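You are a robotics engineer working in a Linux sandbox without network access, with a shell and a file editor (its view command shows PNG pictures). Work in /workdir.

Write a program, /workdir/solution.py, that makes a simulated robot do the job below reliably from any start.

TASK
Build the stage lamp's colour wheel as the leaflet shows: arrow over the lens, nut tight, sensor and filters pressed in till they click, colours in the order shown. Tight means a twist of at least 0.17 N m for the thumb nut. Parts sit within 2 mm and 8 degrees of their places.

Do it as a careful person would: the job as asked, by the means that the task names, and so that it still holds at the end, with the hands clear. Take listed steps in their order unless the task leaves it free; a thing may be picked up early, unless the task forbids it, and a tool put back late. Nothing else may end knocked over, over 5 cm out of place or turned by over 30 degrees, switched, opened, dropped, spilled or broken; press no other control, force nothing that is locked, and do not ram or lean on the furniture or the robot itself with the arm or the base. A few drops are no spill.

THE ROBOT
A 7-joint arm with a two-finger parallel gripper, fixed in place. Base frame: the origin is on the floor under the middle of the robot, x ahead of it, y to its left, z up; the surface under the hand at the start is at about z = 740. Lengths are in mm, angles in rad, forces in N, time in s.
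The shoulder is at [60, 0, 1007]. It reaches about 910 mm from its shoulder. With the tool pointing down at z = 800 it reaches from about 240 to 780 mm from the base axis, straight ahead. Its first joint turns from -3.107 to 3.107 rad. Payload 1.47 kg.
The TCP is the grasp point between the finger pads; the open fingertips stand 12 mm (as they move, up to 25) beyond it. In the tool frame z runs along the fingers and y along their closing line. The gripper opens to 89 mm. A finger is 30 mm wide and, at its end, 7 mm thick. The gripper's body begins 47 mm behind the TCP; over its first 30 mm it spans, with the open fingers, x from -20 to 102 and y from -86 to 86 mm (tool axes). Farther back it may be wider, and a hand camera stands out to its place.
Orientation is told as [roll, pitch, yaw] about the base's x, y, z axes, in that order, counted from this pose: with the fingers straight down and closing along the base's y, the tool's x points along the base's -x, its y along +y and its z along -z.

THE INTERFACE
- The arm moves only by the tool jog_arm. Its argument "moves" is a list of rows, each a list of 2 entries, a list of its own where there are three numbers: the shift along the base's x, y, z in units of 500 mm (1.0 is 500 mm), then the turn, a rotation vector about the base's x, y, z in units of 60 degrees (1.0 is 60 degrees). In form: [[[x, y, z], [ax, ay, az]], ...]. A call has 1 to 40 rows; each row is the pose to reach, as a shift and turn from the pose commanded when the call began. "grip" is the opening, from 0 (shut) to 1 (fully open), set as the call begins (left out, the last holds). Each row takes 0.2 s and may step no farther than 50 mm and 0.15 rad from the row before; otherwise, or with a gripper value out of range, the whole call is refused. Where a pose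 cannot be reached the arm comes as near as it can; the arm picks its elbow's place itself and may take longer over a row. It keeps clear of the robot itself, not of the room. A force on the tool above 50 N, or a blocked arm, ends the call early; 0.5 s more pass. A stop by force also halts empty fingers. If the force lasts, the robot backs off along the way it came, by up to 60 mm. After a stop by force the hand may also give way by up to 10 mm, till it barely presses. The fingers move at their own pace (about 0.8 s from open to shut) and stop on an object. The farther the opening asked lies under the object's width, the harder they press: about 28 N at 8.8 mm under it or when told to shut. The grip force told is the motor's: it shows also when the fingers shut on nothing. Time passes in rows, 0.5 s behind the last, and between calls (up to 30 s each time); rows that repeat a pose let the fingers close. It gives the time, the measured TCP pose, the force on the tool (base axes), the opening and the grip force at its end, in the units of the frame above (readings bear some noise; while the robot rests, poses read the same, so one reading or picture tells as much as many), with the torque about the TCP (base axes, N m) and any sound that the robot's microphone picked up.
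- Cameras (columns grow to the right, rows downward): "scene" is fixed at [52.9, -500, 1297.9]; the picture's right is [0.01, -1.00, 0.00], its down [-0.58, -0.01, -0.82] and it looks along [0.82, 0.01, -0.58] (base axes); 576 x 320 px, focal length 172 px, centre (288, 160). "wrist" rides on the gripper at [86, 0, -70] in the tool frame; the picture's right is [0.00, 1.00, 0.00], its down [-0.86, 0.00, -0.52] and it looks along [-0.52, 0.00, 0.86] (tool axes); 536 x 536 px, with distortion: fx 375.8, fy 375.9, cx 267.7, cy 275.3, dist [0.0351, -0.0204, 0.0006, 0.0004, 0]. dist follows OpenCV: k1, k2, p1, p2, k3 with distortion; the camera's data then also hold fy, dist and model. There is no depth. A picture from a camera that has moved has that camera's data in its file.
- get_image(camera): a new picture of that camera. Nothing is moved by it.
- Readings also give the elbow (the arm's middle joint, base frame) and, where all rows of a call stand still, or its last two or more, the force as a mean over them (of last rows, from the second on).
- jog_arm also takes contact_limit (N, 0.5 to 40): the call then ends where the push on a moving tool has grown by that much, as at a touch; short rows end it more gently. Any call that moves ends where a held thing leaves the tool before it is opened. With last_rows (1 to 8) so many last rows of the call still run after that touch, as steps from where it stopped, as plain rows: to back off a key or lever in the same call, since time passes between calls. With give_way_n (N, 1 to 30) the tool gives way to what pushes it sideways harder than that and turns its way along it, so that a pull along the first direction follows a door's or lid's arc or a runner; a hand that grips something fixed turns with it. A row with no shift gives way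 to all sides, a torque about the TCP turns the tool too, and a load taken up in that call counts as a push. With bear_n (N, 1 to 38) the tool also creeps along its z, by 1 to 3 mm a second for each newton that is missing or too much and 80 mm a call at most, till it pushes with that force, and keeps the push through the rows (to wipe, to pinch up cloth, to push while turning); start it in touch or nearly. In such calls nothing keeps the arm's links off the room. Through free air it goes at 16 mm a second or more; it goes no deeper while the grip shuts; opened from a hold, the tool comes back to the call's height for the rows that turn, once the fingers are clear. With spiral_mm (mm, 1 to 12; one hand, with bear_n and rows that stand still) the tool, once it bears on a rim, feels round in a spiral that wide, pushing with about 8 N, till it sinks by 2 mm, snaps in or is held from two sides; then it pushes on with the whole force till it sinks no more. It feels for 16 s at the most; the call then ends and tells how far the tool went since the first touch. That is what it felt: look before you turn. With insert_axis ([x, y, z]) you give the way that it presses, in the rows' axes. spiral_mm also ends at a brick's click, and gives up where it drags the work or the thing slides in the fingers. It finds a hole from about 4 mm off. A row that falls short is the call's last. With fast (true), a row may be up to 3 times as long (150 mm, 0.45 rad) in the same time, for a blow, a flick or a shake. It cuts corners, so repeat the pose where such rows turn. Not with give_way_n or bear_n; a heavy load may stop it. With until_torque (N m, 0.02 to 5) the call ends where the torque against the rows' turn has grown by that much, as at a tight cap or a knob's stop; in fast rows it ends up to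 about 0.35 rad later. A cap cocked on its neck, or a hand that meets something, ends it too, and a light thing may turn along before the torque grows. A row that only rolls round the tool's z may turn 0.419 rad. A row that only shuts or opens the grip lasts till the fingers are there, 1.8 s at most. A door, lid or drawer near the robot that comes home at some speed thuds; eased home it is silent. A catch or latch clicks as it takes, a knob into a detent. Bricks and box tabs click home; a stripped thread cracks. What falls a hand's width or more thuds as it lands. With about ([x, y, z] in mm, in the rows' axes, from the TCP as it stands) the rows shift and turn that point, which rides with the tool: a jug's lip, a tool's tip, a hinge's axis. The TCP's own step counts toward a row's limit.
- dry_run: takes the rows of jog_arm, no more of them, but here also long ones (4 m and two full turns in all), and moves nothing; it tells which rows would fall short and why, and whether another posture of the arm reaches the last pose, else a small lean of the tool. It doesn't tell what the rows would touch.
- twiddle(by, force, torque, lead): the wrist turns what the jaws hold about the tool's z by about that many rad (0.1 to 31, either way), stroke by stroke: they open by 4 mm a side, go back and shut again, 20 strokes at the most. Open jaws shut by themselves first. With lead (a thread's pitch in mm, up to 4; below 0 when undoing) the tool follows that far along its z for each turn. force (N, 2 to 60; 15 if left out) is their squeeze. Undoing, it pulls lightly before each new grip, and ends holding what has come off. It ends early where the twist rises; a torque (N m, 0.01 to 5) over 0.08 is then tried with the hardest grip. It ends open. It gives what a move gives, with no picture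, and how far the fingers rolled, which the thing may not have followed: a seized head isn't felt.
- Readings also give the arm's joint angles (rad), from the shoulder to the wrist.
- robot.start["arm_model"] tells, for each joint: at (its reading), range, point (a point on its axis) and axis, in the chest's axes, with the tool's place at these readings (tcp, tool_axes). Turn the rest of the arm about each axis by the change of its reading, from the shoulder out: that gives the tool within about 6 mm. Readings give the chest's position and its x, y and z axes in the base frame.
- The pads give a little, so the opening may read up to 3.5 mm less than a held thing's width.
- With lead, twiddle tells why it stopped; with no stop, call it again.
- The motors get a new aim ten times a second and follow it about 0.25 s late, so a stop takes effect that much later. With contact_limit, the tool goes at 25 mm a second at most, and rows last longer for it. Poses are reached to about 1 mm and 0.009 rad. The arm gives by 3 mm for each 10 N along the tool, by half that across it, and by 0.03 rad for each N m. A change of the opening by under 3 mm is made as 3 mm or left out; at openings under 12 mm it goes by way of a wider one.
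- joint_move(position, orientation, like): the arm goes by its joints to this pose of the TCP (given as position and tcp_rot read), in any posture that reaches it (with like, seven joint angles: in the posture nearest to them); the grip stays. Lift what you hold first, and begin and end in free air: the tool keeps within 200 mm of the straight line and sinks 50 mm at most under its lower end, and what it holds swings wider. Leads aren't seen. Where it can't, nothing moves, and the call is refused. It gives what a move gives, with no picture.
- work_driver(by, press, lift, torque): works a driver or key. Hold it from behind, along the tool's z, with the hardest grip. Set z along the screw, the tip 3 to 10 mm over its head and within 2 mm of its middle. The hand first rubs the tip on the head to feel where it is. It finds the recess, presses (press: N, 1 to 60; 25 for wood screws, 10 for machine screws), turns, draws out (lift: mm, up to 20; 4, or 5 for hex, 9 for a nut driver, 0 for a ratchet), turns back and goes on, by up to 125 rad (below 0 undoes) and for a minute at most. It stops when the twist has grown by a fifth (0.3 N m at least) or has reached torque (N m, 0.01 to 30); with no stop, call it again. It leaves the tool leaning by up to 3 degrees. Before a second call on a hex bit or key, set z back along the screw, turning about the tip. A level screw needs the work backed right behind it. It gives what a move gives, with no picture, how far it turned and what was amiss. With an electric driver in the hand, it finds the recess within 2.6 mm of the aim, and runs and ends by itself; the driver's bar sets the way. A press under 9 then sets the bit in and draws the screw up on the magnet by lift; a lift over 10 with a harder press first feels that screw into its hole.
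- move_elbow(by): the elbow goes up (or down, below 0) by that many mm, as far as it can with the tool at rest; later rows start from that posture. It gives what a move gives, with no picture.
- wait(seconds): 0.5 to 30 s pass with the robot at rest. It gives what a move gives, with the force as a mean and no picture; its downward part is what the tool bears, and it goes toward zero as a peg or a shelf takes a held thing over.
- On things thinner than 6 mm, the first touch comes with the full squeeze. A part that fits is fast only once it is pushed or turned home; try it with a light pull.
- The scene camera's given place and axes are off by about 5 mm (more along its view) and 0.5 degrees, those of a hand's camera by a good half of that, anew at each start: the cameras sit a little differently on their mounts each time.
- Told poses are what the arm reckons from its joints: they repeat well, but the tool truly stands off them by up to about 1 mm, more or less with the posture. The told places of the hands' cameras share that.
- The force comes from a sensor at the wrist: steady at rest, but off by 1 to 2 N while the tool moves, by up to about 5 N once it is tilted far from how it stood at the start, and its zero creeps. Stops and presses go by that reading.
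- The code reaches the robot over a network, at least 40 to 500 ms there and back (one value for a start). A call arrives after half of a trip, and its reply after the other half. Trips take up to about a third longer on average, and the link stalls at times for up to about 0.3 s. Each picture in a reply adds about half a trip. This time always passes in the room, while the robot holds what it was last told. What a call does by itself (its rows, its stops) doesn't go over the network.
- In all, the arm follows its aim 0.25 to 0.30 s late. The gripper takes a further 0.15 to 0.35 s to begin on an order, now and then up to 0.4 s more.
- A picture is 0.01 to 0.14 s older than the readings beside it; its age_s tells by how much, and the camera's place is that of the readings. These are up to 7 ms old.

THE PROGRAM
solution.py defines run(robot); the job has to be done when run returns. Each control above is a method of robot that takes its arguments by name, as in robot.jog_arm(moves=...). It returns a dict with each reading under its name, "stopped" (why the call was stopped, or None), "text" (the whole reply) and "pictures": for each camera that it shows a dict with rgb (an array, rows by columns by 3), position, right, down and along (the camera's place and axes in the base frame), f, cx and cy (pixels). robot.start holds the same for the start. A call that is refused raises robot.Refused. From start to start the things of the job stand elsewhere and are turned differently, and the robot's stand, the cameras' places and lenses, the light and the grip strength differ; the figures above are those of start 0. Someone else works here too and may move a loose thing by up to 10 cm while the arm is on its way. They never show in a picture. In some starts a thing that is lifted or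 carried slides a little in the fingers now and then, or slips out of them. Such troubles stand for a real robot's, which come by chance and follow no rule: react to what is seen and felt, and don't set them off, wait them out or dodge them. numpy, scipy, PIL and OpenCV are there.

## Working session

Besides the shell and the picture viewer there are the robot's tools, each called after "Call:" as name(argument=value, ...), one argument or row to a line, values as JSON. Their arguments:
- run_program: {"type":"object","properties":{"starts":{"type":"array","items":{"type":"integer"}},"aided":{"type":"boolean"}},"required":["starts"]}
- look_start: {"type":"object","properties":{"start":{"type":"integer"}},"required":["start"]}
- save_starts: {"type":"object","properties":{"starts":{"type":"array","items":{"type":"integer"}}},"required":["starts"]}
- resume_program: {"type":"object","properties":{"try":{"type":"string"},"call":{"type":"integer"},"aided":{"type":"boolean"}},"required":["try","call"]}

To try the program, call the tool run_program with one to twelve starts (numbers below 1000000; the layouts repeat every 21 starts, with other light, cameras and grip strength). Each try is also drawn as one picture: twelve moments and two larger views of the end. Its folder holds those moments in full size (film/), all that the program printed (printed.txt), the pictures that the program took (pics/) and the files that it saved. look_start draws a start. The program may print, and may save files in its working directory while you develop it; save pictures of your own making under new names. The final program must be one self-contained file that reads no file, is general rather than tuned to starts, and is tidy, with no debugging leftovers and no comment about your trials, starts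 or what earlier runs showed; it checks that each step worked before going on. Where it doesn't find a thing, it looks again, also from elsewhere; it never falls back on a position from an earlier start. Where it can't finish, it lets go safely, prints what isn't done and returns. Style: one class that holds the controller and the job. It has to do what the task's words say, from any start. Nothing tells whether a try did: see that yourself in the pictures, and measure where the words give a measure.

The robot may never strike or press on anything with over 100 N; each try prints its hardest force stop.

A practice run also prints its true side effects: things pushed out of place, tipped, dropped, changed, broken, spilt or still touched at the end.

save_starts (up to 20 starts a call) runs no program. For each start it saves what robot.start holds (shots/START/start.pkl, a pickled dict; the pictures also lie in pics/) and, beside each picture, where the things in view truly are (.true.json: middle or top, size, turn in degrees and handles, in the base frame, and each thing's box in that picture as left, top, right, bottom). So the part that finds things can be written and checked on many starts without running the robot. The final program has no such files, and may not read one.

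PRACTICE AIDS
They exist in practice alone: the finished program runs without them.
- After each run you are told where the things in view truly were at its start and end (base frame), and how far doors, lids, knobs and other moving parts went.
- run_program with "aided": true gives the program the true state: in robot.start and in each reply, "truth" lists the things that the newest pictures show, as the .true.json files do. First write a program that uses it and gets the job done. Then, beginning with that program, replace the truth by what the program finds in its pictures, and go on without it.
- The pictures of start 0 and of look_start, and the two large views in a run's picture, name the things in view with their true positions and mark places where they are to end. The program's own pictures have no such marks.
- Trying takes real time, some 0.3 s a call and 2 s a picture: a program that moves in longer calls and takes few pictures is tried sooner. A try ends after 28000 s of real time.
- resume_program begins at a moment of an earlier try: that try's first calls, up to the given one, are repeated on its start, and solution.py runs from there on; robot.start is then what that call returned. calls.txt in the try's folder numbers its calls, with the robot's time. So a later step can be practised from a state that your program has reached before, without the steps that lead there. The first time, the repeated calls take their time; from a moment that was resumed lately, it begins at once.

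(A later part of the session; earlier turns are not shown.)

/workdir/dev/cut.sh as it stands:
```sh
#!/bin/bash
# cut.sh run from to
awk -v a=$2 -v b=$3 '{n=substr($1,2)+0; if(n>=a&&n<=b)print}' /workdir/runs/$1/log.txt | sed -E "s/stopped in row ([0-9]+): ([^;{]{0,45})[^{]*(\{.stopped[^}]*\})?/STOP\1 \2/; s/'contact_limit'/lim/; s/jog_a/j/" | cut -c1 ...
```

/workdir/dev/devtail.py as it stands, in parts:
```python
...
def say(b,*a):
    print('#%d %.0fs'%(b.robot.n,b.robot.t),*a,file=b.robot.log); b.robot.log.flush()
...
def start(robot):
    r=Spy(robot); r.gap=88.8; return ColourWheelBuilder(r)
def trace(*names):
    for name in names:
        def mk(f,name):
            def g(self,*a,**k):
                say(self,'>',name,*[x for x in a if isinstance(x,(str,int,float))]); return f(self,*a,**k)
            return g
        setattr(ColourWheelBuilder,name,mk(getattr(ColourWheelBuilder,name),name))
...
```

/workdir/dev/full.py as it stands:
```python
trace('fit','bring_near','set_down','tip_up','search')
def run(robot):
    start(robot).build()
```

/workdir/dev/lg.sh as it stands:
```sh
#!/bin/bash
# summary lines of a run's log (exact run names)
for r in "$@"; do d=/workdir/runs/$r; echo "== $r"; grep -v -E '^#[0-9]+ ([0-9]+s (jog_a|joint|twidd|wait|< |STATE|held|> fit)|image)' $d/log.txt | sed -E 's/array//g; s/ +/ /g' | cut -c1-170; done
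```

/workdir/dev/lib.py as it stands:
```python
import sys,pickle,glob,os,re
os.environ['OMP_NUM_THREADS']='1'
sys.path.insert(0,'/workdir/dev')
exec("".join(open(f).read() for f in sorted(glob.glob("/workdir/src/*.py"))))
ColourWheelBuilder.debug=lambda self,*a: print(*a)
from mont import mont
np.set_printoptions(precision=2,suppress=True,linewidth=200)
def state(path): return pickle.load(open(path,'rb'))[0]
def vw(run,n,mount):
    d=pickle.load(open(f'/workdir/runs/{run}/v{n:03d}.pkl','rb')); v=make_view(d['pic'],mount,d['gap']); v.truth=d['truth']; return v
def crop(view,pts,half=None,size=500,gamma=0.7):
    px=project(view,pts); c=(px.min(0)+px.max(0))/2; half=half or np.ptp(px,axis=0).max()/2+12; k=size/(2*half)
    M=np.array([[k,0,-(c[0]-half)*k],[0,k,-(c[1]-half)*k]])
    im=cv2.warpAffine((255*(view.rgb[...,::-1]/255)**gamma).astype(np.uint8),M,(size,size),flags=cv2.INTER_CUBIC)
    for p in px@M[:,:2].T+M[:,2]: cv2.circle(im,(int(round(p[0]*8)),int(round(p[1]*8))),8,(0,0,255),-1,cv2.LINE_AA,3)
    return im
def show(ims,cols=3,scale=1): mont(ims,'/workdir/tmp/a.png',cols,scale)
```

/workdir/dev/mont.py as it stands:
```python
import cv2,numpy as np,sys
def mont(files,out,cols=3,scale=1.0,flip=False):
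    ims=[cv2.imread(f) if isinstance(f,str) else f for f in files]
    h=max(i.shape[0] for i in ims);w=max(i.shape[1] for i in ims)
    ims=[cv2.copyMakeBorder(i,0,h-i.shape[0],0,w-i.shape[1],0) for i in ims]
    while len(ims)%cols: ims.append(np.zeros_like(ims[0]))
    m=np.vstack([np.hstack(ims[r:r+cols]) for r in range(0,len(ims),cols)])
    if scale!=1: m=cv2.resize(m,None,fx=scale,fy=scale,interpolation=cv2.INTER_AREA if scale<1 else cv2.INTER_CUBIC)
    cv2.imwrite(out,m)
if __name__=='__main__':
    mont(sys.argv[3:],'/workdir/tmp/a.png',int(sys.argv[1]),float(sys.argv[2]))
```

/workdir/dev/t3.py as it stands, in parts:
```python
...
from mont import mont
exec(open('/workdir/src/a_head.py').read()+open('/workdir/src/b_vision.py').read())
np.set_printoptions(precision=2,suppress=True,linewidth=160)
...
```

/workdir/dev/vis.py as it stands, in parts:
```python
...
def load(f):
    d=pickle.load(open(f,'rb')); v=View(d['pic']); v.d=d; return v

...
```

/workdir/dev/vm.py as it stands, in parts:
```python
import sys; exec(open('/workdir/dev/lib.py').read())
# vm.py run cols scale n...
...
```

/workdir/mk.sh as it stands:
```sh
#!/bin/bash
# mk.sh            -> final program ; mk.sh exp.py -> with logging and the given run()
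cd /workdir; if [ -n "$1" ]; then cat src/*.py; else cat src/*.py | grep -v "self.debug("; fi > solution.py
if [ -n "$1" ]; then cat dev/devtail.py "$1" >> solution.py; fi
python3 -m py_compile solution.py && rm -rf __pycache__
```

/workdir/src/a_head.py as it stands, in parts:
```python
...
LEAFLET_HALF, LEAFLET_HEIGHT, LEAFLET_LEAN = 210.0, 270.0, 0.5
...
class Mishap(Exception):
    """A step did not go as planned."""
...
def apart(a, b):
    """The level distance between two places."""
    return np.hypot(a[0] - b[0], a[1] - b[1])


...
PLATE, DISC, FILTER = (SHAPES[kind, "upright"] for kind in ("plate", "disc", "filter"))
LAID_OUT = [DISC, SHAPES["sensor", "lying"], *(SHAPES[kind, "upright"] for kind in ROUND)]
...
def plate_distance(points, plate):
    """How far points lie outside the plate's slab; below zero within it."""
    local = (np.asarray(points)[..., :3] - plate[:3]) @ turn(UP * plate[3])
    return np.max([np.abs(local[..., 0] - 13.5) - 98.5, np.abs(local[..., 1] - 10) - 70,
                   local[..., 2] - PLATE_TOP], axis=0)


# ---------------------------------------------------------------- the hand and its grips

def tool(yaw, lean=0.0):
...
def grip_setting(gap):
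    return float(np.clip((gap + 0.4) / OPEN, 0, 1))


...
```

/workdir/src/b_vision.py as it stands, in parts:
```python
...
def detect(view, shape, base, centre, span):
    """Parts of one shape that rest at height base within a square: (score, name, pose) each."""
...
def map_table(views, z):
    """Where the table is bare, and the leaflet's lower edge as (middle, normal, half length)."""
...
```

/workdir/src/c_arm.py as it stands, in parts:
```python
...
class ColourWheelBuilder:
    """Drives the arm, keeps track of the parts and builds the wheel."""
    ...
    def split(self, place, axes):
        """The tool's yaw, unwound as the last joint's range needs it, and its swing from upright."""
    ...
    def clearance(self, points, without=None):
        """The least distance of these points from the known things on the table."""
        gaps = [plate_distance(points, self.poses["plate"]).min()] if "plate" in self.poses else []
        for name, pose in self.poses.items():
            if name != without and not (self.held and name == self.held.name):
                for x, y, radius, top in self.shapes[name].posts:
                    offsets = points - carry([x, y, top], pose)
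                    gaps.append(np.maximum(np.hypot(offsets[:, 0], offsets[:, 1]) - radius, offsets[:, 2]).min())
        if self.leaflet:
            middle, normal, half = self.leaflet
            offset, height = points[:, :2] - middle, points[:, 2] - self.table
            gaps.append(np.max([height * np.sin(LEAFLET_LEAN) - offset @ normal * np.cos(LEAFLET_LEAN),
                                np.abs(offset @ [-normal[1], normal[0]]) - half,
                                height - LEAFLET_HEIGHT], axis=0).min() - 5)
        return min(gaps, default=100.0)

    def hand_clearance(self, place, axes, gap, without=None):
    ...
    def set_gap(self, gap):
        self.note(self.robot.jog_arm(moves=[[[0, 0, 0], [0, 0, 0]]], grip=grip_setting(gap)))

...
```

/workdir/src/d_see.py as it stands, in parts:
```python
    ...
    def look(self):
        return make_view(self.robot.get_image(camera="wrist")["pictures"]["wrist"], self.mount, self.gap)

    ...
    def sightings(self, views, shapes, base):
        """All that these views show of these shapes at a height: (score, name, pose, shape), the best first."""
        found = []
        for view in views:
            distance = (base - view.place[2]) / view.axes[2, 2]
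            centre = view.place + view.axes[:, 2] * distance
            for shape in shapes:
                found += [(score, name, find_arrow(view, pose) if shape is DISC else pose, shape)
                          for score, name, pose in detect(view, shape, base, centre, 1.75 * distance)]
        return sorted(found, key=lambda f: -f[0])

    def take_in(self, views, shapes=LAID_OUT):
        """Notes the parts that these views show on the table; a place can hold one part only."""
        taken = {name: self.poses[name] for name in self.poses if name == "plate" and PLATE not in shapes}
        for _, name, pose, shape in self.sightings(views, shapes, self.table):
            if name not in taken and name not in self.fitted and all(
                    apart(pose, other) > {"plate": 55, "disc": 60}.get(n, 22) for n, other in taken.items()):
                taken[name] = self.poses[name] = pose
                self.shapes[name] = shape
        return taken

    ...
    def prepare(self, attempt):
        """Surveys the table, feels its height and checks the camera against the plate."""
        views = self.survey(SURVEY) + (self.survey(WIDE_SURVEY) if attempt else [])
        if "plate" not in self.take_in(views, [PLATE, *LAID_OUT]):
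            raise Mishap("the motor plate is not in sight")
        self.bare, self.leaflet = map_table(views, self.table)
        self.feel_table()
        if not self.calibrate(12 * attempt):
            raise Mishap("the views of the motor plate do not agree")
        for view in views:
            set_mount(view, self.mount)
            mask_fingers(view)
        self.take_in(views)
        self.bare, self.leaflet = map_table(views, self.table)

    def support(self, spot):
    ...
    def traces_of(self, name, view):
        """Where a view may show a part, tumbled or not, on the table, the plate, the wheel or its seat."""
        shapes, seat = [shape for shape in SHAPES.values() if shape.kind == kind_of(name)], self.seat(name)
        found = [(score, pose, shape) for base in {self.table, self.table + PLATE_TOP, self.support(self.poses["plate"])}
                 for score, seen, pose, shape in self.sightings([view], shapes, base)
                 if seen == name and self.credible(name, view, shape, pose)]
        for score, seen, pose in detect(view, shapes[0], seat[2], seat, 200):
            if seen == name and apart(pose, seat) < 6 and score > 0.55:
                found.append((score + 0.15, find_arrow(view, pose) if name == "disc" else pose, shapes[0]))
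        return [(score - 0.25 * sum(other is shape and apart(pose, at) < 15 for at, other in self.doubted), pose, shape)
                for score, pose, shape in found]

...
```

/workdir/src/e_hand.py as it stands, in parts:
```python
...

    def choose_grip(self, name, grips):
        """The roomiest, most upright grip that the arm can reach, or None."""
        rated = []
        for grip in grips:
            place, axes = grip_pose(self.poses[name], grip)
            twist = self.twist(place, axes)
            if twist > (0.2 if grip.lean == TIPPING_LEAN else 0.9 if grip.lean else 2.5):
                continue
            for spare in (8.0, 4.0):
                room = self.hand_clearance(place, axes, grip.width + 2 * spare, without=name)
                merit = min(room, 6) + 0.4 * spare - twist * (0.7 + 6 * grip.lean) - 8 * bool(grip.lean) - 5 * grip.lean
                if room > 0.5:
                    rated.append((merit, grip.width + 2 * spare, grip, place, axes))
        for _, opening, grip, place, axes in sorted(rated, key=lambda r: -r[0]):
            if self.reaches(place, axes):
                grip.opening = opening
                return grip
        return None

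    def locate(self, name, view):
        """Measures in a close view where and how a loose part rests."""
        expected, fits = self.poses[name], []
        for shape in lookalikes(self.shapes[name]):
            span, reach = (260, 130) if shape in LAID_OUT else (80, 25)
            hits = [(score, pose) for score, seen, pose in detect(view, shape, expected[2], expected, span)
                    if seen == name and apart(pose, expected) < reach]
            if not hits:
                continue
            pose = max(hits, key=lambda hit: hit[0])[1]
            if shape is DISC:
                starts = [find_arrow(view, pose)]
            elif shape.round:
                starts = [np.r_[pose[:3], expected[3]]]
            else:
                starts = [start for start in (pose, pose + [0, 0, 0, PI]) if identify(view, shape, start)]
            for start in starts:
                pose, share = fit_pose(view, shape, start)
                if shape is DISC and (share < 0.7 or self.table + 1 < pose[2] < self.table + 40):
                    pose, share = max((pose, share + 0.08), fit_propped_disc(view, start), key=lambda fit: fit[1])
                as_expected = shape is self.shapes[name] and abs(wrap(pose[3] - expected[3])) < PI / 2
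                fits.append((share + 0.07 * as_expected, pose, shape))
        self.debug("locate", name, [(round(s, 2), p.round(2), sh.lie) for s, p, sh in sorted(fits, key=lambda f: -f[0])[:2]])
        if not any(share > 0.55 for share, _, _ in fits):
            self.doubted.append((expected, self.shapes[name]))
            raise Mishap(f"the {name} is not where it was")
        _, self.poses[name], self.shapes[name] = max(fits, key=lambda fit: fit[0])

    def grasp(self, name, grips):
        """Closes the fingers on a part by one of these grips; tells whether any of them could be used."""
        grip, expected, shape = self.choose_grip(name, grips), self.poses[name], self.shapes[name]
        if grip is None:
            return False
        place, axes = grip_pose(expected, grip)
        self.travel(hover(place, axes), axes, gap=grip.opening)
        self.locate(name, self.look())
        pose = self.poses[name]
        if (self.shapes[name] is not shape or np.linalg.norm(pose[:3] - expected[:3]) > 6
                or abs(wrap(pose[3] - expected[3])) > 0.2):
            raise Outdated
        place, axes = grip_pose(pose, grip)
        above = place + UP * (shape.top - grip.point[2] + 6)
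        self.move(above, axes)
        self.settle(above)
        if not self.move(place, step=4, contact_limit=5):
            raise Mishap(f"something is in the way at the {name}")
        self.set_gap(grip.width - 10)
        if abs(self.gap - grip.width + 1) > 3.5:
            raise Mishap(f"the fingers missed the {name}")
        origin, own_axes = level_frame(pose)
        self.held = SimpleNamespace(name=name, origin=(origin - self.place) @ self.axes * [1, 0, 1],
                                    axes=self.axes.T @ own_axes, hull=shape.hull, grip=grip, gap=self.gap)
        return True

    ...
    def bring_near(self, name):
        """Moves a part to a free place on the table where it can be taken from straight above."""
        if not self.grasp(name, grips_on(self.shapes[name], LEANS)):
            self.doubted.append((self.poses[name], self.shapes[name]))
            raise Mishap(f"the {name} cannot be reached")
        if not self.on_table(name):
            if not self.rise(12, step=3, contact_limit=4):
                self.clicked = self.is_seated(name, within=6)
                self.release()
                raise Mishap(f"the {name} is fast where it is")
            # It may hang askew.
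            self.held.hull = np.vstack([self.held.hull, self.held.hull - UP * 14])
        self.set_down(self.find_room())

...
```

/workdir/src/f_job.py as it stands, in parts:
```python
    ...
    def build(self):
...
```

```bash
cd /workdir && cp -r src src_v2 && cat > tmp/sub.py <<'EOF'
def sub(path,a,b):
    p='/workdir/src/'+path; s=open(p).read(); assert s.count(a)==1,(path,s.count(a),a[:60]); open(p,'w').write(s.replace(a,b))
EOF
python3 - <<'EOF'
exec(open('/workdir/tmp/sub.py').read())
sub('a_head.py','''# ---------------------------------------------------------------- the hand and its grips
''','''def leaflet_distance(points, leaflet, table):
    """How far points lie outside the leaflet, which leans back from its lower edge; below zero behind it."""
    if leaflet is None:
        return np.full(len(points), 100.0)
    middle, normal, half = leaflet
    offset, height = points[:, :2] - middle, points[:, 2] - table
    return np.max([height * np.sin(LEAFLET_LEAN) - offset @ normal * np.cos(LEAFLET_LEAN),
                   np.abs(offset @ [-normal[1], normal[0]]) - half, height - LEAFLET_HEIGHT], axis=0)


# ---------------------------------------------------------------- the hand and its grips
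''')
sub('c_arm.py','''        gaps = [plate_distance(points, self.poses["plate"]).min()] if "plate" in self.poses else []
''','''        gaps = [leaflet_distance(points, self.leaflet, self.table).min() - 5]
        if "plate" in self.poses:
            gaps.append(plate_distance(points, self.poses["plate"]).min())
''')
sub('c_arm.py','''        if self.leaflet:
            middle, normal, half = self.leaflet
            offset, height = points[:, :2] - middle, points[:, 2] - self.table
            gaps.append(np.max([height * np.sin(LEAFLET_LEAN) - offset @ normal * np.cos(LEAFLET_LEAN),
                                np.abs(offset @ [-normal[1], normal[0]]) - half,
                                height - LEAFLET_HEIGHT], axis=0).min() - 5)
        return min(gaps, default=100.0)
''','''        return min(gaps)
''')
sub('d_see.py','''                          for score, name, pose in detect(view, shape, base, centre, 1.75 * distance)]
''','''                          for score, name, pose in detect(view, shape, base, centre, 1.75 * distance)
                          if leaflet_distance(pose[None], self.leaflet, self.table)[0] > 0]
''')
sub('d_see.py','''        for _, name, pose, shape in self.sightings(views, shapes, self.table):
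            if name not in taken and name not in self.fitted and all(
                    apart(pose, other) > {"plate": 55, "disc": 60}.get(n, 22) for n, other in taken.items()):
''','''        for score, name, pose, shape in self.sightings(views, shapes, self.table):
            vacant = all(apart(pose, other) > {"plate": 55, "disc": 60}.get(n, 22) for n, other in taken.items())
            convincing = score > 0.75 or apart(pose, self.poses.get(name, pose)) < 15
            if name not in taken and name not in self.fitted and vacant and convincing:
''')
sub('d_see.py','''        if "plate" not in self.take_in(views, [PLATE, *LAID_OUT]):
''','''        self.poses = {}
        if "plate" not in self.take_in(views, [PLATE, *LAID_OUT]):
''')
sub('d_see.py','''        self.take_in(views)
        self.bare, self.leaflet = map_table(views, self.table)
''','''        self.bare, self.leaflet = map_table(views, self.table)
        self.poses = {"plate": self.poses["plate"]}
        self.take_in(views)
''')
sub('d_see.py','''apart(pose, at) < 15 for at''','''apart(pose, at) < 30 for at''')
sub('e_hand.py','''    def choose_grip(self''','''    def doubt(self, name, trouble):
        """Notes that a part may not rest as it was thought to, and gives the mishap."""
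        self.doubted.append((self.poses[name], self.shapes[name]))
        return Mishap(f"the {name} {trouble}")

    def choose_grip(self''')
sub('e_hand.py','''            self.doubted.append((expected, self.shapes[name]))
            raise Mishap(f"the {name} is not where it was")
''','''            raise self.doubt(name, "is not where it was")
''')
sub('e_hand.py','''            raise Mishap(f"something is in the way at the {name}")
''','''            raise self.doubt(name, "is blocked by something")
''')
sub('e_hand.py','''            raise Mishap(f"the fingers missed the {name}")
''','''            raise self.doubt(name, "is not between the fingers")
''')
sub('e_hand.py','''            self.doubted.append((self.poses[name], self.shapes[name]))
            raise Mishap(f"the {name} cannot be reached")
''','''            raise self.doubt(name, "cannot be reached")
''')
EOF
./mk.sh dev/full.py; dev/cut.sh 022_start14 328 400 150 | grep -E "traces|locate|MISHAP|>|set down"
```

```text
#332 859s > fit sensor 8
#332 859s > search sensor
#335 862s traces sensor [(0.61, array([399.8,  57.9, 748.8,   2.5]), 'upright'), (0.6, array([388.8,  55.4, 748.8,   5.7]), 'lying'), (0.53, array([41
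#344 878s traces sensor [(0.65, array([406. ,  48.3, 748.8,   2.5]), 'on edge'), (0.61, array([399.8,  57.9, 748.8,   2.5]), 'upright'), (0.6, array([
#362 928s traces sensor [(0.65, array([406. ,  48.3, 748.8,   2.5]), 'on edge'), (0.61, array([399.8,  57.9, 748.8,   2.5]), 'upright'), (0.6, array([
#362 928s > tip_up sensor
#365 964s locate sensor [(0.57, array([408.08,  46.96, 748.78,   2.53]), 'on edge'), (0.5, array([405.19,  42.49, 748.78,   2.55]), 'lying')]
#370 971s > set_down
#374 979s set down [-0.55  1.28  8.5 ]
#376 982s > tip_up sensor
#379 988s locate sensor [(0.89, array([541.87,  18.24, 739.78,   3.07]), 'lying'), (0.49, array([539.41,  18.04, 739.78,   3.2 ]), 'on edge')]
#379 988s > tip_up sensor
#381 990s locate sensor [(0.97, array([541.76,  18.21, 739.78,   3.07]), 'lying'), (0.38, array([538.85,  18.24, 739.78,   3.2 ]), 'on edge')]
#386 996s > set_down
#391 1006s set down [ 1.35 -0.2   2.79]
#395 1012s locate sensor [(1.07, array([511.27,  18.86, 739.78,   0.06]), 'upright'), (1.0, array([511.27,  18.86, 739.78,   3.2 ]), 'upright')]
```

```bash
cd /workdir && cat > dev/x3.py <<'EOF'
import random
trace('fit','bring_near','set_down','tip_up','search')
G=dict(arm=False,todo=set(),rnd=None)
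_mem=ColourWheelBuilder.memorise_held; _fol=ColourWheelBuilder.follow
def mem(self):
    _mem(self); G['arm']=self.held.name in G['todo']; G['todo'].discard(self.held.name)
def fol(self,poses,**o):
    if G['arm'] and len(poses)>2:
        G['arm']=False; d=G['rnd'].uniform(0,110); name=self.held.name
        k=next(i for i,(p,a) in enumerate(poses) if apart(p,poses[-1][0])<=d); k=max(k-1,1)
        _fol(self,poses[:k],**o); g=self.gap; held=self.held; self.held=None
        _fol(self,(poses[k:]+[poses[-1]]*3)[:3],grip=grip_setting(g+8)); self.look()
        say(self,'DROP',name,self.place,{a:b for a,b in self.robot.T.get(name,{}).items() if a in('middle','top','size','turn')})
        self.held=held; self.set_gap(max(g-10,0)); raise Mishap('drop failed')
    return _fol(self,poses,**o)
ColourWheelBuilder.memorise_held=mem; ColourWheelBuilder.follow=fol
def run(robot):
    b=start(robot); G['rnd']=random.Random(int(robot.start['pictures']['wrist']['rgb'].sum()))
    G['todo']={'barrel','sensor','disc','collar','nut','green','red','blue','teal'}
    b.build()
EOF
./mk.sh dev/x3.py
```

```text
(no output)
```

Call:
run_program(
  starts=[21,23,24,27,30,33],
  aided=true,
)

```text
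start 21: the program ran to its end; ended at 1047 s after 386 calls; force stops 0; side effects: none; picture: runs/023_start21/film.png
truly, at the start (base frame, mm): motor plate middle [600.0, 182.0, 786.0], turned -179.0 degrees; lens barrel middle [772.0, 163.0, 755.0], turned 72.0 degrees; wheel disc middle [740.0, 519.0, 749.0], turned -4.0 degrees; clamp collar middle [650.0, 48.0, 744.0], turned 165.0 degrees; wheel sensor middle [473.0, 42.0, 747.0], turned 113.0 degrees; red filter middle [732.0, 13.0, 747.0], turned 169.0 degrees; orange filter middle [612.0, 321.0, 747.0], turned -62.0 degrees; yellow filter middle [629.0, -212.0, 747.0], turned -154.0 degrees; green filter middle [481.0, 323.0, 747.0], turned -147.0 degrees; teal filter middle [750.0, 270.0, 747.0], turned -68.0 degrees; blue filter middle [530.0, 21.0, 747.0], turned 33.0 degrees; purple filter middle [561.0, -56.0, 747.0], turned -173.0 degrees; pink filter middle [568.0, 424.0, 747.0], turned 7.0 degrees
truly, at the end (base frame, mm): motor plate middle [600.0, 182.0, 786.0], turned -179.0 degrees; lens barrel middle [614.0, 140.0, 764.0], turned 144.0 degrees; wheel disc middle [740.0, 519.0, 749.0], turned -4.0 degrees; wheel sensor middle [525.0, 94.0, 752.0], turned -89.0 degrees; orange filter middle [612.0, 321.0, 747.0], turned -62.0 degrees; yellow filter middle [629.0, -212.0, 747.0], turned -154.0 degrees; green filter middle [481.0, 323.0, 747.0], turned -147.0 degrees; blue filter middle [530.0, 21.0, 747.0], turned 33.0 degrees; purple filter middle [561.0, -56.0, 747.0], turned -173.0 degrees; pink filter middle [568.0, 424.0, 747.0], turned 7.0 degrees
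Trouble: the barrel slipped out of the fingers.
Trouble: the sensor slipped out of the fingers.
Trouble: the sensor is not where it was.
Trouble: the sensor is not between the fingers.
Trouble: the sensor is not where it was.
Trouble: the sensor is not where it was.
Trouble: the sensor is not between the fingers.
Trouble: the sensor is not between the fingers.
Trouble: the sensor is not where it was.
Trouble: the sensor cannot be reached.
Not done: sensor, disc, collar, nut, green, yellow, orange, red, pink, purple, blue, teal

start 23: the program ran to its end; ended at 1092 s after 540 calls; force stops 0; side effects: none; picture: runs/023_start23/film.png
truly, at the start (base frame, mm): motor plate middle [583.0, 84.0, 786.0], turned -96.0 degrees; lens barrel middle [407.0, 80.0, 755.0], turned 65.0 degrees; wheel disc middle [680.0, 340.0, 749.0], turned -90.0 degrees; clamp collar middle [564.0, -275.0, 744.0], turned -106.0 degrees; wheel sensor middle [679.0, -94.0, 747.0], turned 92.0 degrees; thumb nut middle [521.0, 460.0, 747.0], turned 98.0 degrees; red filter middle [690.0, -219.0, 747.0], turned 84.0 degrees; orange filter middle [520.0, 379.0, 747.0], turned -58.0 degrees; yellow filter middle [526.0, -148.0, 747.0], turned -27.0 degrees; green filter middle [507.0, 322.0, 747.0], turned -10.0 degrees; teal filter middle [467.0, 495.0, 747.0], turned -96.0 degrees; blue filter middle [700.0, -17.0, 747.0], turned 162.0 degrees; purple filter middle [722.0, 186.0, 747.0], turned -158.0 degrees; pink filter middle [510.0, 238.0, 747.0], turned -6.0 degrees
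truly, at the end (base frame, mm): motor plate middle [583.0, 84.0, 786.0], turned -96.0 degrees; lens barrel middle [627.0, 94.0, 764.0], turned -134.0 degrees; wheel disc middle [531.0, 173.0, 776.0], turned -91.0 degrees; wheel sensor middle [565.0, 7.0, 776.0], turned 84.0 degrees; thumb nut middle [521.0, 460.0, 747.0], turned 98.0 degrees; orange filter middle [520.0, 379.0, 747.0], turned -58.0 degrees; yellow filter middle [526.0, -148.0, 747.0], turned -27.0 degrees; green filter middle [507.0, 322.0, 747.0], turned -10.0 degrees; teal filter middle [467.0, 495.0, 747.0], turned -96.0 degrees; purple filter middle [722.0, 186.0, 747.0], turned -158.0 degrees; pink filter middle [496.0, 274.0, 747.0], turned 8.0 degrees; leaflet middle [863.0, 72.0, 873.0], turned -90.0 degrees
Trouble: the barrel slipped out of the fingers.
Trouble: the barrel is not where it was.
Trouble: the sensor slipped out of the fingers.
Trouble: the disc slipped out of the fingers.
Trouble: the disc is not where it was.
Trouble: the disc is not where it was.
Trouble: the disc is not where it was.
Trouble: the disc is not where it was.
Trouble: the disc is not where it was.
Trouble: the disc is not where it was.
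Trouble: the disc is not where it was.
Trouble: the disc is not where it was.
Not done: disc, collar, nut, green, yellow, orange, red, pink, purple, blue, teal

start 24: the program ran to its end; ended at 912 s after 316 calls; force stops 0; side effects: cw lens on the floor; picture: runs/023_start24/film.png
truly, at the start (base frame, mm): motor plate middle [399.0, 64.0, 786.0], turned -53.0 degrees; lens barrel middle [555.0, 104.0, 755.0], turned -10.0 degrees; wheel disc middle [590.0, 525.0, 749.0], turned -84.0 degrees; clamp collar middle [531.0, -242.0, 744.0], turned 68.0 degrees; wheel sensor middle [637.0, -110.0, 747.0], turned 37.0 degrees; thumb nut middle [552.0, 339.0, 747.0], turned 79.0 degrees; red filter middle [709.0, 92.0, 747.0], turned 109.0 degrees; orange filter middle [629.0, 141.0, 747.0], turned -108.0 degrees; yellow filter middle [379.0, -108.0, 747.0], turned -65.0 degrees; green filter middle [543.0, 275.0, 747.0], turned 169.0 degrees; teal filter middle [575.0, 185.0, 747.0], turned 68.0 degrees; blue filter middle [626.0, -31.0, 747.0], turned 150.0 degrees; purple filter middle [692.0, -1.0, 747.0], turned -147.0 degrees; pink filter middle [757.0, 241.0, 747.0], turned -83.0 degrees
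truly, at the end (base frame, mm): motor plate middle [399.0, 64.0, 786.0], turned -53.0 degrees; wheel disc middle [590.0, 525.0, 749.0], turned -84.0 degrees; clamp collar middle [531.0, -242.0, 744.0], turned 68.0 degrees; wheel sensor middle [637.0, -110.0, 747.0], turned 37.0 degrees; red filter middle [709.0, 92.0, 747.0], turned 109.0 degrees; orange filter middle [629.0, 141.0, 747.0], turned -108.0 degrees; yellow filter middle [379.0, -108.0, 747.0], turned -65.0 degrees; purple filter middle [692.0, -1.0, 747.0], turned -147.0 degrees; pink filter middle [757.0, 241.0, 747.0], turned -83.0 degrees
Trouble: the barrel slipped out of the fingers.
Trouble: the barrel is nowhere in sight.
Trouble: the barrel is nowhere in sight.
Trouble: the barrel is nowhere in sight.
Trouble: the barrel is nowhere in sight.
Trouble: the barrel is nowhere in sight.
Trouble: the barrel is nowhere in sight.
Trouble: the barrel is nowhere in sight.
Trouble: the barrel is nowhere in sight.
Not done: barrel, sensor, disc, collar, nut, green, yellow, orange, red, pink, purple, blue, teal

start 27: the program ran to its end; ended at 1489 s after 606 calls; force stops 0; side effects: none; picture: runs/023_start27/film.png
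truly, at the start (base frame, mm): motor plate middle [583.0, 173.0, 786.0], turned 84.0 degrees; lens barrel middle [564.0, -62.0, 755.0], turned -73.0 degrees; wheel disc middle [585.0, 394.0, 749.0], turned -172.0 degrees; clamp collar middle [632.0, -7.0, 744.0], turned 85.0 degrees; wheel sensor middle [373.0, 33.0, 747.0], turned 162.0 degrees; thumb nut middle [398.0, 284.0, 747.0], turned 120.0 degrees; red filter middle [717.0, -95.0, 747.0], turned 73.0 degrees; orange filter middle [417.0, 177.0, 747.0], turned 144.0 degrees; yellow filter middle [701.0, 206.0, 747.0], turned 166.0 degrees; green filter middle [439.0, 388.0, 747.0], turned -53.0 degrees; teal filter middle [597.0, 590.0, 747.0], turned 97.0 degrees; blue filter middle [339.0, 122.0, 747.0], turned 72.0 degrees; purple filter middle [732.0, 56.0, 747.0], turned -99.0 degrees; pink filter middle [381.0, 453.0, 747.0], turned 165.0 degrees
truly, at the end (base frame, mm): motor plate middle [583.0, 173.0, 786.0], turned 84.0 degrees; lens barrel middle [540.0, 164.0, 764.0], turned -92.0 degrees; wheel disc middle [592.0, 158.0, 804.0], turned 84.0 degrees; wheel sensor middle [601.0, 250.0, 776.0], turned 84.0 degrees; thumb nut middle [398.0, 284.0, 747.0], turned 120.0 degrees; red filter middle [717.0, -95.0, 747.0], turned 73.0 degrees; orange filter middle [417.0, 177.0, 747.0], turned 144.0 degrees; yellow filter middle [701.0, 206.0, 747.0], turned 166.0 degrees; green filter middle [439.0, 388.0, 747.0], turned -53.0 degrees; teal filter middle [597.0, 590.0, 747.0], turned 97.0 degrees; purple filter middle [732.0, 56.0, 747.0], turned -99.0 degrees; pink filter middle [381.0, 453.0, 747.0], turned 165.0 degrees
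Trouble: the barrel slipped out of the fingers.
Trouble: the barrel slipped out of the fingers.
Trouble: the sensor slipped out of the fingers.
Trouble: the disc slipped out of the fingers.
Trouble: the disc slipped out of the fingers.
Trouble: the disc is not between the fingers.
Trouble: the collar slipped out of the fingers.
Trouble: the collar cannot be reached.
Trouble: the collar is not where it was.
Trouble: the collar is not where it was.
Trouble: the collar cannot be reached.
Trouble: the collar is not where it was.
Trouble: the collar cannot be reached.
Trouble: the collar cannot be reached.
Trouble: the collar is not where it was.
Not done: collar, nut, green, yellow, orange, red, pink, purple, blue, teal

start 30: the program ran to its end; ended at 1126 s after 490 calls; force stops 0; side effects: none; picture: runs/023_start30/film.png
truly, at the start (base frame, mm): motor plate middle [413.0, 7.0, 786.0], turned 87.0 degrees; lens barrel middle [744.0, -260.0, 755.0], turned -148.0 degrees; wheel disc middle [693.0, 418.0, 749.0], turned 81.0 degrees; clamp collar middle [601.0, -18.0, 744.0], turned -5.0 degrees; wheel sensor middle [570.0, -177.0, 747.0], turned 95.0 degrees; thumb nut middle [597.0, 42.0, 747.0], turned 89.0 degrees; red filter middle [564.0, -71.0, 747.0], turned 16.0 degrees; orange filter middle [607.0, 173.0, 747.0], turned -26.0 degrees; yellow filter middle [644.0, 79.0, 747.0], turned -167.0 degrees; green filter middle [490.0, 321.0, 747.0], turned 105.0 degrees; teal filter middle [712.0, 186.0, 747.0], turned 29.0 degrees; blue filter middle [532.0, 73.0, 747.0], turned -68.0 degrees; purple filter middle [707.0, 101.0, 747.0], turned 68.0 degrees; pink filter middle [565.0, 384.0, 747.0], turned -74.0 degrees
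truly, at the end (base frame, mm): motor plate middle [413.0, 7.0, 786.0], turned 87.0 degrees; lens barrel middle [371.0, -5.0, 764.0], turned 12.0 degrees; wheel disc middle [693.0, 418.0, 749.0], turned 81.0 degrees; clamp collar middle [601.0, -18.0, 744.0], turned -5.0 degrees; wheel sensor middle [500.0, -6.0, 747.0], turned -89.0 degrees; thumb nut middle [597.0, 42.0, 747.0], turned 89.0 degrees; red filter middle [564.0, -71.0, 747.0], turned 16.0 degrees; orange filter middle [607.0, 173.0, 747.0], turned -26.0 degrees; yellow filter middle [644.0, 79.0, 747.0], turned -167.0 degrees; green filter middle [490.0, 321.0, 747.0], turned 105.0 degrees; teal filter middle [712.0, 186.0, 747.0], turned 29.0 degrees; blue filter middle [532.0, 73.0, 747.0], turned -68.0 degrees; purple filter middle [707.0, 101.0, 747.0], turned 68.0 degrees; pink filter middle [565.0, 384.0, 747.0], turned -74.0 degrees; leaflet middle [871.0, 42.0, 873.0], turned -91.0 degrees
Trouble: the barrel slipped out of the fingers.
Trouble: the barrel slipped out of the fingers.
Trouble: the sensor slipped out of the fingers.
Trouble: the sensor is blocked by something.
Trouble: the sensor is not where it was.
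Trouble: the sensor is blocked by something.
Trouble: the sensor is blocked by something.
Trouble: the sensor is blocked by something.
Trouble: the sensor is not where it was.
Trouble: the sensor is blocked by something.
Trouble: the sensor is blocked by something.
Not done: sensor, disc, collar, nut, green, yellow, orange, red, pink, purple, blue, teal

start 33: the program ran to its end; ended at 1000 s after 399 calls; force stops 0; side effects: none; picture: runs/023_start33/film.png
truly, at the start (base frame, mm): motor plate middle [496.0, 146.0, 786.0], turned -165.0 degrees; lens barrel middle [705.0, 243.0, 755.0], turned 10.0 degrees; wheel disc middle [729.0, 442.0, 749.0], turned -82.0 degrees; clamp collar middle [717.0, -98.0, 744.0], turned 160.0 degrees; wheel sensor middle [527.0, -9.0, 747.0], turned -165.0 degrees; red filter middle [606.0, -155.0, 747.0], turned 44.0 degrees; yellow filter middle [448.0, -157.0, 747.0], turned -113.0 degrees; green filter middle [658.0, 53.0, 747.0], turned 143.0 degrees; blue filter middle [655.0, -25.0, 747.0], turned -178.0 degrees; purple filter middle [459.0, -37.0, 747.0], turned -78.0 degrees
truly, at the end (base frame, mm): motor plate middle [406.0, 139.0, 786.0], turned -165.0 degrees; lens barrel middle [430.0, 103.0, 764.0], turned -28.0 degrees; wheel disc middle [729.0, 442.0, 749.0], turned -82.0 degrees; wheel sensor middle [388.0, 92.0, 756.0], turned -34.0 degrees; red filter middle [606.0, -155.0, 747.0], turned 44.0 degrees; yellow filter middle [448.0, -157.0, 747.0], turned -113.0 degrees; purple filter middle [459.0, -37.0, 747.0], turned -78.0 degrees
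Trouble: the barrel slipped out of the fingers.
Trouble: the sensor slipped out of the fingers.
Trouble: the sensor is blocked by something.
Trouble: the sensor is not where it was.
Trouble: the sensor is blocked by something.
Trouble: the sensor is not where it was.
Trouble: the sensor is not where it was.
Trouble: the sensor is blocked by something.
Trouble: the sensor is not where it was.
Trouble: the sensor is blocked by something.
Not done: sensor, disc, collar, nut, green, yellow, orange, red, pink, purple, blue, teal
```

```bash
cd /workdir; for r in 023_start21 023_start30 023_start33; do dev/lg.sh $r | grep -v -E "base|in hand|reference|touch|check|press|calibrate" | awk '/DROP sensor/{f=1} f' | cut -c1-150 | head -24; done
```

```text
#110 201s DROP sensor [509.3 106.4 821.2] {'size': [14.0, 20.0, 54.0]}
#111 203s MISHAP the sensor slipped out of the fingers
#113 206s > search sensor
#116 210s traces sensor [(0.76, ([522.4, 119.3, 749.4, 1.3]), 'upright'), (0.67, ([525.4, 120.8, 749.4, 4.4]), 'lying')]
#116 210s > bring_near sensor
#119 217s locate sensor [(0.48, ([539.95, 103.26, 749.4 , 2.71]), 'upright'), (0.41, ([539.95, 103.26, 749.4 , 5.85]), 'upright')]
#119 217s MISHAP the sensor is not where it was
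#124 226s > search sensor
#127 229s traces sensor [(0.68, ([525.1, 120.7, 749.4, 4.4]), 'lying'), (0.49, ([525.1, 120.7, 749.4, 1.4]), 'upright'), (0.48, ([518.1, 101.3, 740.4,
#136 245s traces sensor [(0.74, ([524.5, 119.6, 749.4, 4.4]), 'lying'), (0.68, ([525.1, 120.7, 749.4, 4.4]), 'lying'), (0.66, ([526. , 88.5, 740.4, 1.
#136 245s > tip_up sensor
#139 280s locate sensor [(0.75, ([521.06, 102.43, 749.4 , 1.4 ]), 'lying')]
#139 280s > tip_up sensor
#141 282s locate sensor [(0.87, ([520.96, 102.29, 749.4 , 1.4 ]), 'lying')]
#144 288s MISHAP the sensor is not between the fingers
#149 297s > search sensor
#152 300s traces sensor [(0.47, ([526.6, 115. , 749.4, 1.4]), 'upright'), (0.42, ([528.1, 111. , 749.4, 3. ]), 'upright'), (0.42, ([526.6, 116.5, 749.
#161 320s traces sensor [(0.66, ([530.3, 89. , 740.4, 2.8]), 'upright'), (0.61, ([530.8, 85.5, 740.4, 1.2]), 'upright'), (0.57, ([528. , 114. , 749.4,
#179 376s traces sensor [(0.66, ([530.3, 89. , 740.4, 2.8]), 'upright'), (0.61, ([530.8, 85.5, 740.4, 1.2]), 'upright'), (0.58, ([458.5, 329.1, 740.4,
#182 411s locate sensor [(0.52, ([539.5 , 94.04, 740.4 , 2.99]), 'upright'), (0.45, ([539.5 , 94.04, 740.4 , 6.13]), 'upright')]
#182 411s MISHAP the sensor is not where it was
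#187 421s > search sensor
#190 424s traces sensor [(0.42, ([526.6, 116.8, 749.4, 4.5]), 'lying'), (0.25, ([525.1, 100.4, 740.4, 2.9]), 'upright'), (0.23, ([528.1, 113.8, 749.4,
#199 440s traces sensor [(0.5, ([526.4, 115.4, 749.4, 4.5]), 'lying'), (0.47, ([530.2, 89.9, 740.4, 2.9]), 'upright'), (0.42, ([526.6, 116.8, 749.4, 4
#209 388s DROP sensor [426.9 74.8 909.8] {'size': [14.0, 20.0, 54.0]}
#210 390s MISHAP the sensor slipped out of the fingers
#212 392s > search sensor
#215 397s traces sensor [(0.82, ([498.3, -5.3, 740.1, 1.6]), 'lying'), (0.74, ([495.3, 12.2, 740.1, 0. ]), 'upright'), (0.74, ([498.3, 14.2, 740.1, 4.
#215 397s > tip_up sensor
#215 397s > bring_near sensor
#218 403s locate sensor [(1.07, ([498.94, -5.58, 740.06, 1.58]), 'lying'), (0.65, ([503.16, -4.85, 740.06, 1.59]), 'on edge')]
#221 408s MISHAP the sensor is blocked by something
#226 416s > search sensor
#229 418s traces sensor [(0.85, ([496.8, 0.5, 740.1, 0. ]), 'upright'), (0.71, ([496.8, 15.5, 740.1, 1.5]), 'upright'), (0.59, ([498.3, -4. , 740.1, 1
#232 425s locate sensor [(0.54, ([516.24, -0.54, 740.06, 0.01]), 'upright'), (0.47, ([516.24, -0.54, 740.06, 3.15]), 'upright')]
#232 425s MISHAP the sensor is not where it was
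#237 432s > search sensor
#240 435s traces sensor [(0.59, ([499.4, -5.8, 740.1, 1.6]), 'lying'), (0.59, ([496.4, 0.2, 740.1, 0. ]), 'upright'), (0.56, ([500.9, -5.8, 740.1, 1.6
#249 449s traces sensor [(0.64, ([497.6, -4.5, 740.1, 1.6]), 'lying'), (0.62, ([508.6, -3. , 740.1, 0. ]), 'upright'), (0.62, ([500.6, -6. , 740.1, 1.
#267 502s traces sensor [(0.64, ([497.6, -4.5, 740.1, 1.6]), 'lying'), (0.62, ([508.6, -3. , 740.1, 0. ]), 'upright'), (0.62, ([500.6, -6. , 740.1, 1.
#267 502s > tip_up sensor
#267 502s > bring_near sensor
#270 537s locate sensor [(1.07, ([499.27, -5.3 , 740.06, 1.58]), 'lying'), (0.64, ([498.07, -4.79, 740.06, 1.58]), 'on edge')]
#274 542s MISHAP the sensor is blocked by something
#279 549s > search sensor
#282 551s traces sensor [(0.63, ([497.4, -0.8, 740.1, 0. ]), 'upright'), (0.59, ([500.4, -5.3, 740.1, 1.6]), 'on edge'), (0.38, ([498.9, -5.3, 740.1, 
#291 565s traces sensor [(0.64, ([500.9, -5.3, 740.1, 1.6]), 'on edge'), (0.63, ([507.9, -2.3, 740.1, 0. ]), 'upright'), (0.63, ([497.4, -0.8, 740.1, 
#309 614s traces sensor [(0.64, ([500.9, -5.3, 740.1, 1.6]), 'on edge'), (0.63, ([507.9, -2.3, 740.1, 0. ]), 'upright'), (0.63, ([497.4, -0.8, 740.1, 
#126 224s DROP sensor [369.4 85.5 817.3] {'size': [14.0, 20.0, 54.0]}
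#127 226s MISHAP the sensor slipped out of the fingers
#129 229s > search sensor
#132 233s traces sensor [(0.87, ([386.5, 94.4, 748.9, 2.5]), 'lying'), (0.76, ([395. , 98.4, 748.9, 0.9]), 'upright'), (0.71, ([394.5, 99.9, 748.9, 1.
#132 233s > tip_up sensor
#135 241s locate sensor [(0.99, ([387.98, 93.24, 748.9 , 2.57]), 'lying')]
#138 246s MISHAP the sensor is blocked by something
#143 254s > search sensor
#146 257s traces sensor [(0.77, ([395.9, 98.8, 748.9, 0.9]), 'upright'), (0.75, ([387.9, 103.3, 748.9, 1. ]), 'upright'), (0.6, ([633.4, 62.9, 739.9, 
#146 257s > bring_near sensor
#149 265s locate sensor [(0.45, ([396.13, 112.21, 748.9 , 1.09]), 'upright'), (0.38, ([396.13, 112.21, 748.9 , 4.23]), 'upright')]
#149 265s MISHAP the sensor is not where it was
#154 273s > search sensor
#157 276s traces sensor [(0.59, ([387.3, 92.9, 748.9, 2.5]), 'lying'), (0.59, ([633.4, 64.1, 739.9, 2.8]), 'upright'), (0.57, ([634.4, 62.6, 739.9, 2.
#166 293s traces sensor [(0.61, ([388.4, 94.7, 748.9, 2.4]), 'on edge'), (0.59, ([387.3, 92.9, 748.9, 2.5]), 'lying'), (0.59, ([633.4, 64.1, 739.9, 2.
#184 346s traces sensor [(0.61, ([388.4, 94.7, 748.9, 2.4]), 'on edge'), (0.59, ([387.3, 92.9, 748.9, 2.5]), 'lying'), (0.59, ([633.4, 64.1, 739.9, 2.
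#184 346s > tip_up sensor
#187 380s locate sensor [(0.92, ([387.99, 93.16, 748.9 , 2.56]), 'lying')]
#187 380s > tip_up sensor
#189 382s locate sensor [(0.97, ([388.19, 92.88, 748.9 , 2.56]), 'lying')]
#192 386s MISHAP the sensor is blocked by something
#197 395s > search sensor
#200 398s traces sensor [(0.62, ([636.2, 61.8, 739.9, 0. ]), 'upright'), (0.58, ([636.2, 63.8, 739.9, 0. ]), 'upright'), (0.58, ([635.7, 63.3, 739.9, 
#209 414s traces sensor [(0.62, ([636.2, 61.8, 739.9, 0. ]), 'upright'), (0.58, ([636.2, 63.8, 739.9, 0. ]), 'upright'), (0.58, ([635.7, 63.3, 739.9, 
```

```bash
cd /workdir && cat > dev/vv.py <<'EOF'
import sys; exec(open('/workdir/dev/lib.py').read())
# vv.py cols scale run:n ...
ims=[]
for a in sys.argv[3:]:
    r,n=a.split(':'); d=pickle.load(open(f'/workdir/runs/{r}/v{int(n):03d}.pkl','rb')); im=np.ascontiguousarray((255*(d['pic']['rgb'][...,::-1]/255)**0.7).astype(np.uint8)); cv2.putText(im,a[4:],(5,25),0,0.8,(0,255,255),2); ims.append(im)
show(ims,int(sys.argv[1]),float(sys.argv[2]))
EOF
python3 dev/vv.py 3 0.75 023_start21:116 023_start21:141 023_start30:218 023_start33:132 023_start33:135 023_start33:189; dev/cut.sh 023_start21 141 145 170; dev/cut.sh 023_start30 218 222 190; dev/cut.sh 023_start33 135 139 190
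```

```text
#141 image
#141 282s locate sensor [(0.87, array([520.96, 102.29, 749.4 ,   1.4 ]), 'lying')]
#142 284s j2  p[521.4, 102.7, 792.9] r[0.003, 0.002, 2.971] F[-0.1, -0.2, 0.0] gap 70.8/0.0 q[ 0.   0.3  0.2  2.2 -0.1  0.6  0.5]   
#143 286s j5 {lim: 5} p[521.3, 102.7, 772.6] r[0.003, 0.002, 2.972] F[0.0, 0.0, -0.1] gap 70.8/0.1 q[ 0.   0.3  0.2  2.2 -0.1  0.6  0.5]   
#144 288s j1 {'grip': 0.5} p[523.4, 104.1, 778.9] r[0.012, 0.01, 2.971] F[-1.8, 1.0, 10.2] gap 45.2/15.0 q[ 0.   0.3  0.2  2.2 -0.1  0.6  0.5]   
#144 288s MISHAP the sensor is not between the fingers
#145 290s j1 {'grip': 0.6} p[523.7, 103.7, 778.5] r[0.009, 0.014, 2.969] F[0.1, 0.1, 0.0] gap 53.6/0.0 q[ 0.   0.3  0.2  2.2 -0.1  0.6  0.5]   
#218 image
#218 403s locate sensor [(1.07, array([498.94,  -5.58, 740.06,   1.58]), 'lying'), (0.65, array([503.16,  -4.85, 740.06,   1.59]), 'on edge')]
#219 405s j2  p[499.0, -5.0, 785.6] r[-0.002, 0.302, -3.136] F[-0.8, -0.1, -0.5] gap 70.9/0.0 q[-0.7  0.2  0.6  2.6 -0.6  0.1  0.5]   
#220 407s j5 {lim: 5} p[497.9, -4.9, 769.9] r[-0.003, 0.297, -3.135] F[-1.6, 0.3, 0.9] gap 70.9/0.0 q[-0.6  0.3  0.5  2.6 -0.8  0.1  0.6] STOP5 the force on the tool changed by as much as w 
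#221 408s wait {'seconds': 0.5} p[498.0, -5.3, 770.2] r[-0.002, 0.3, -3.134] F[-1.0, 0.2, -0.3] gap 70.9/0.1 q[-0.6  0.2  0.5  2.6 -0.8  0.1  0.6]   
#221 408s MISHAP the sensor is blocked by something
#222 409s j1 {'grip': 0.89} p[498.1, -5.3, 770.3] r[-0.002, 0.3, -3.13] F[-1.1, 0.1, -0.5] gap 79.6/0.0 q[-0.6  0.2  0.5  2.6 -0.8  0.1  0.6]   
#135 image
#135 241s locate sensor [(0.99, array([387.98,  93.24, 748.9 ,   2.57]), 'lying')]
#136 243s j2  p[378.5, 99.6, 794.2] r[0.005, 0.0, 2.565] F[0.6, -0.4, 0.0] gap 34.3/0.2 q[-0.8 -0.2  1.2  2.7  0.4  0.5  0.6]   
#137 244s j5 {lim: 5} p[378.8, 99.2, 790.0] r[-0.004, 0.004, 2.567] F[0.0, -0.2, 0.7] gap 34.3/0.1 q[-0.8 -0.2  1.2  2.7  0.4  0.5  0.6] STOP3 the force on the tool changed by as much as w 
#138 246s wait {'seconds': 0.5} p[378.0, 99.7, 790.2] r[-0.002, 0.004, 2.566] F[0.2, 0.3, 0.4] gap 34.3/0.0 q[-0.8 -0.2  1.2  2.7  0.4  0.5  0.6]   
#138 246s MISHAP the sensor is blocked by something
#139 247s j1 {'grip': 0.48} p[378.0, 99.6, 790.1] r[-0.004, 0.004, 2.566] F[-0.6, -0.5, 0.4] gap 42.4/0.0 q[-0.8 -0.2  1.2  2.7  0.4  0.5  0.6]   
```

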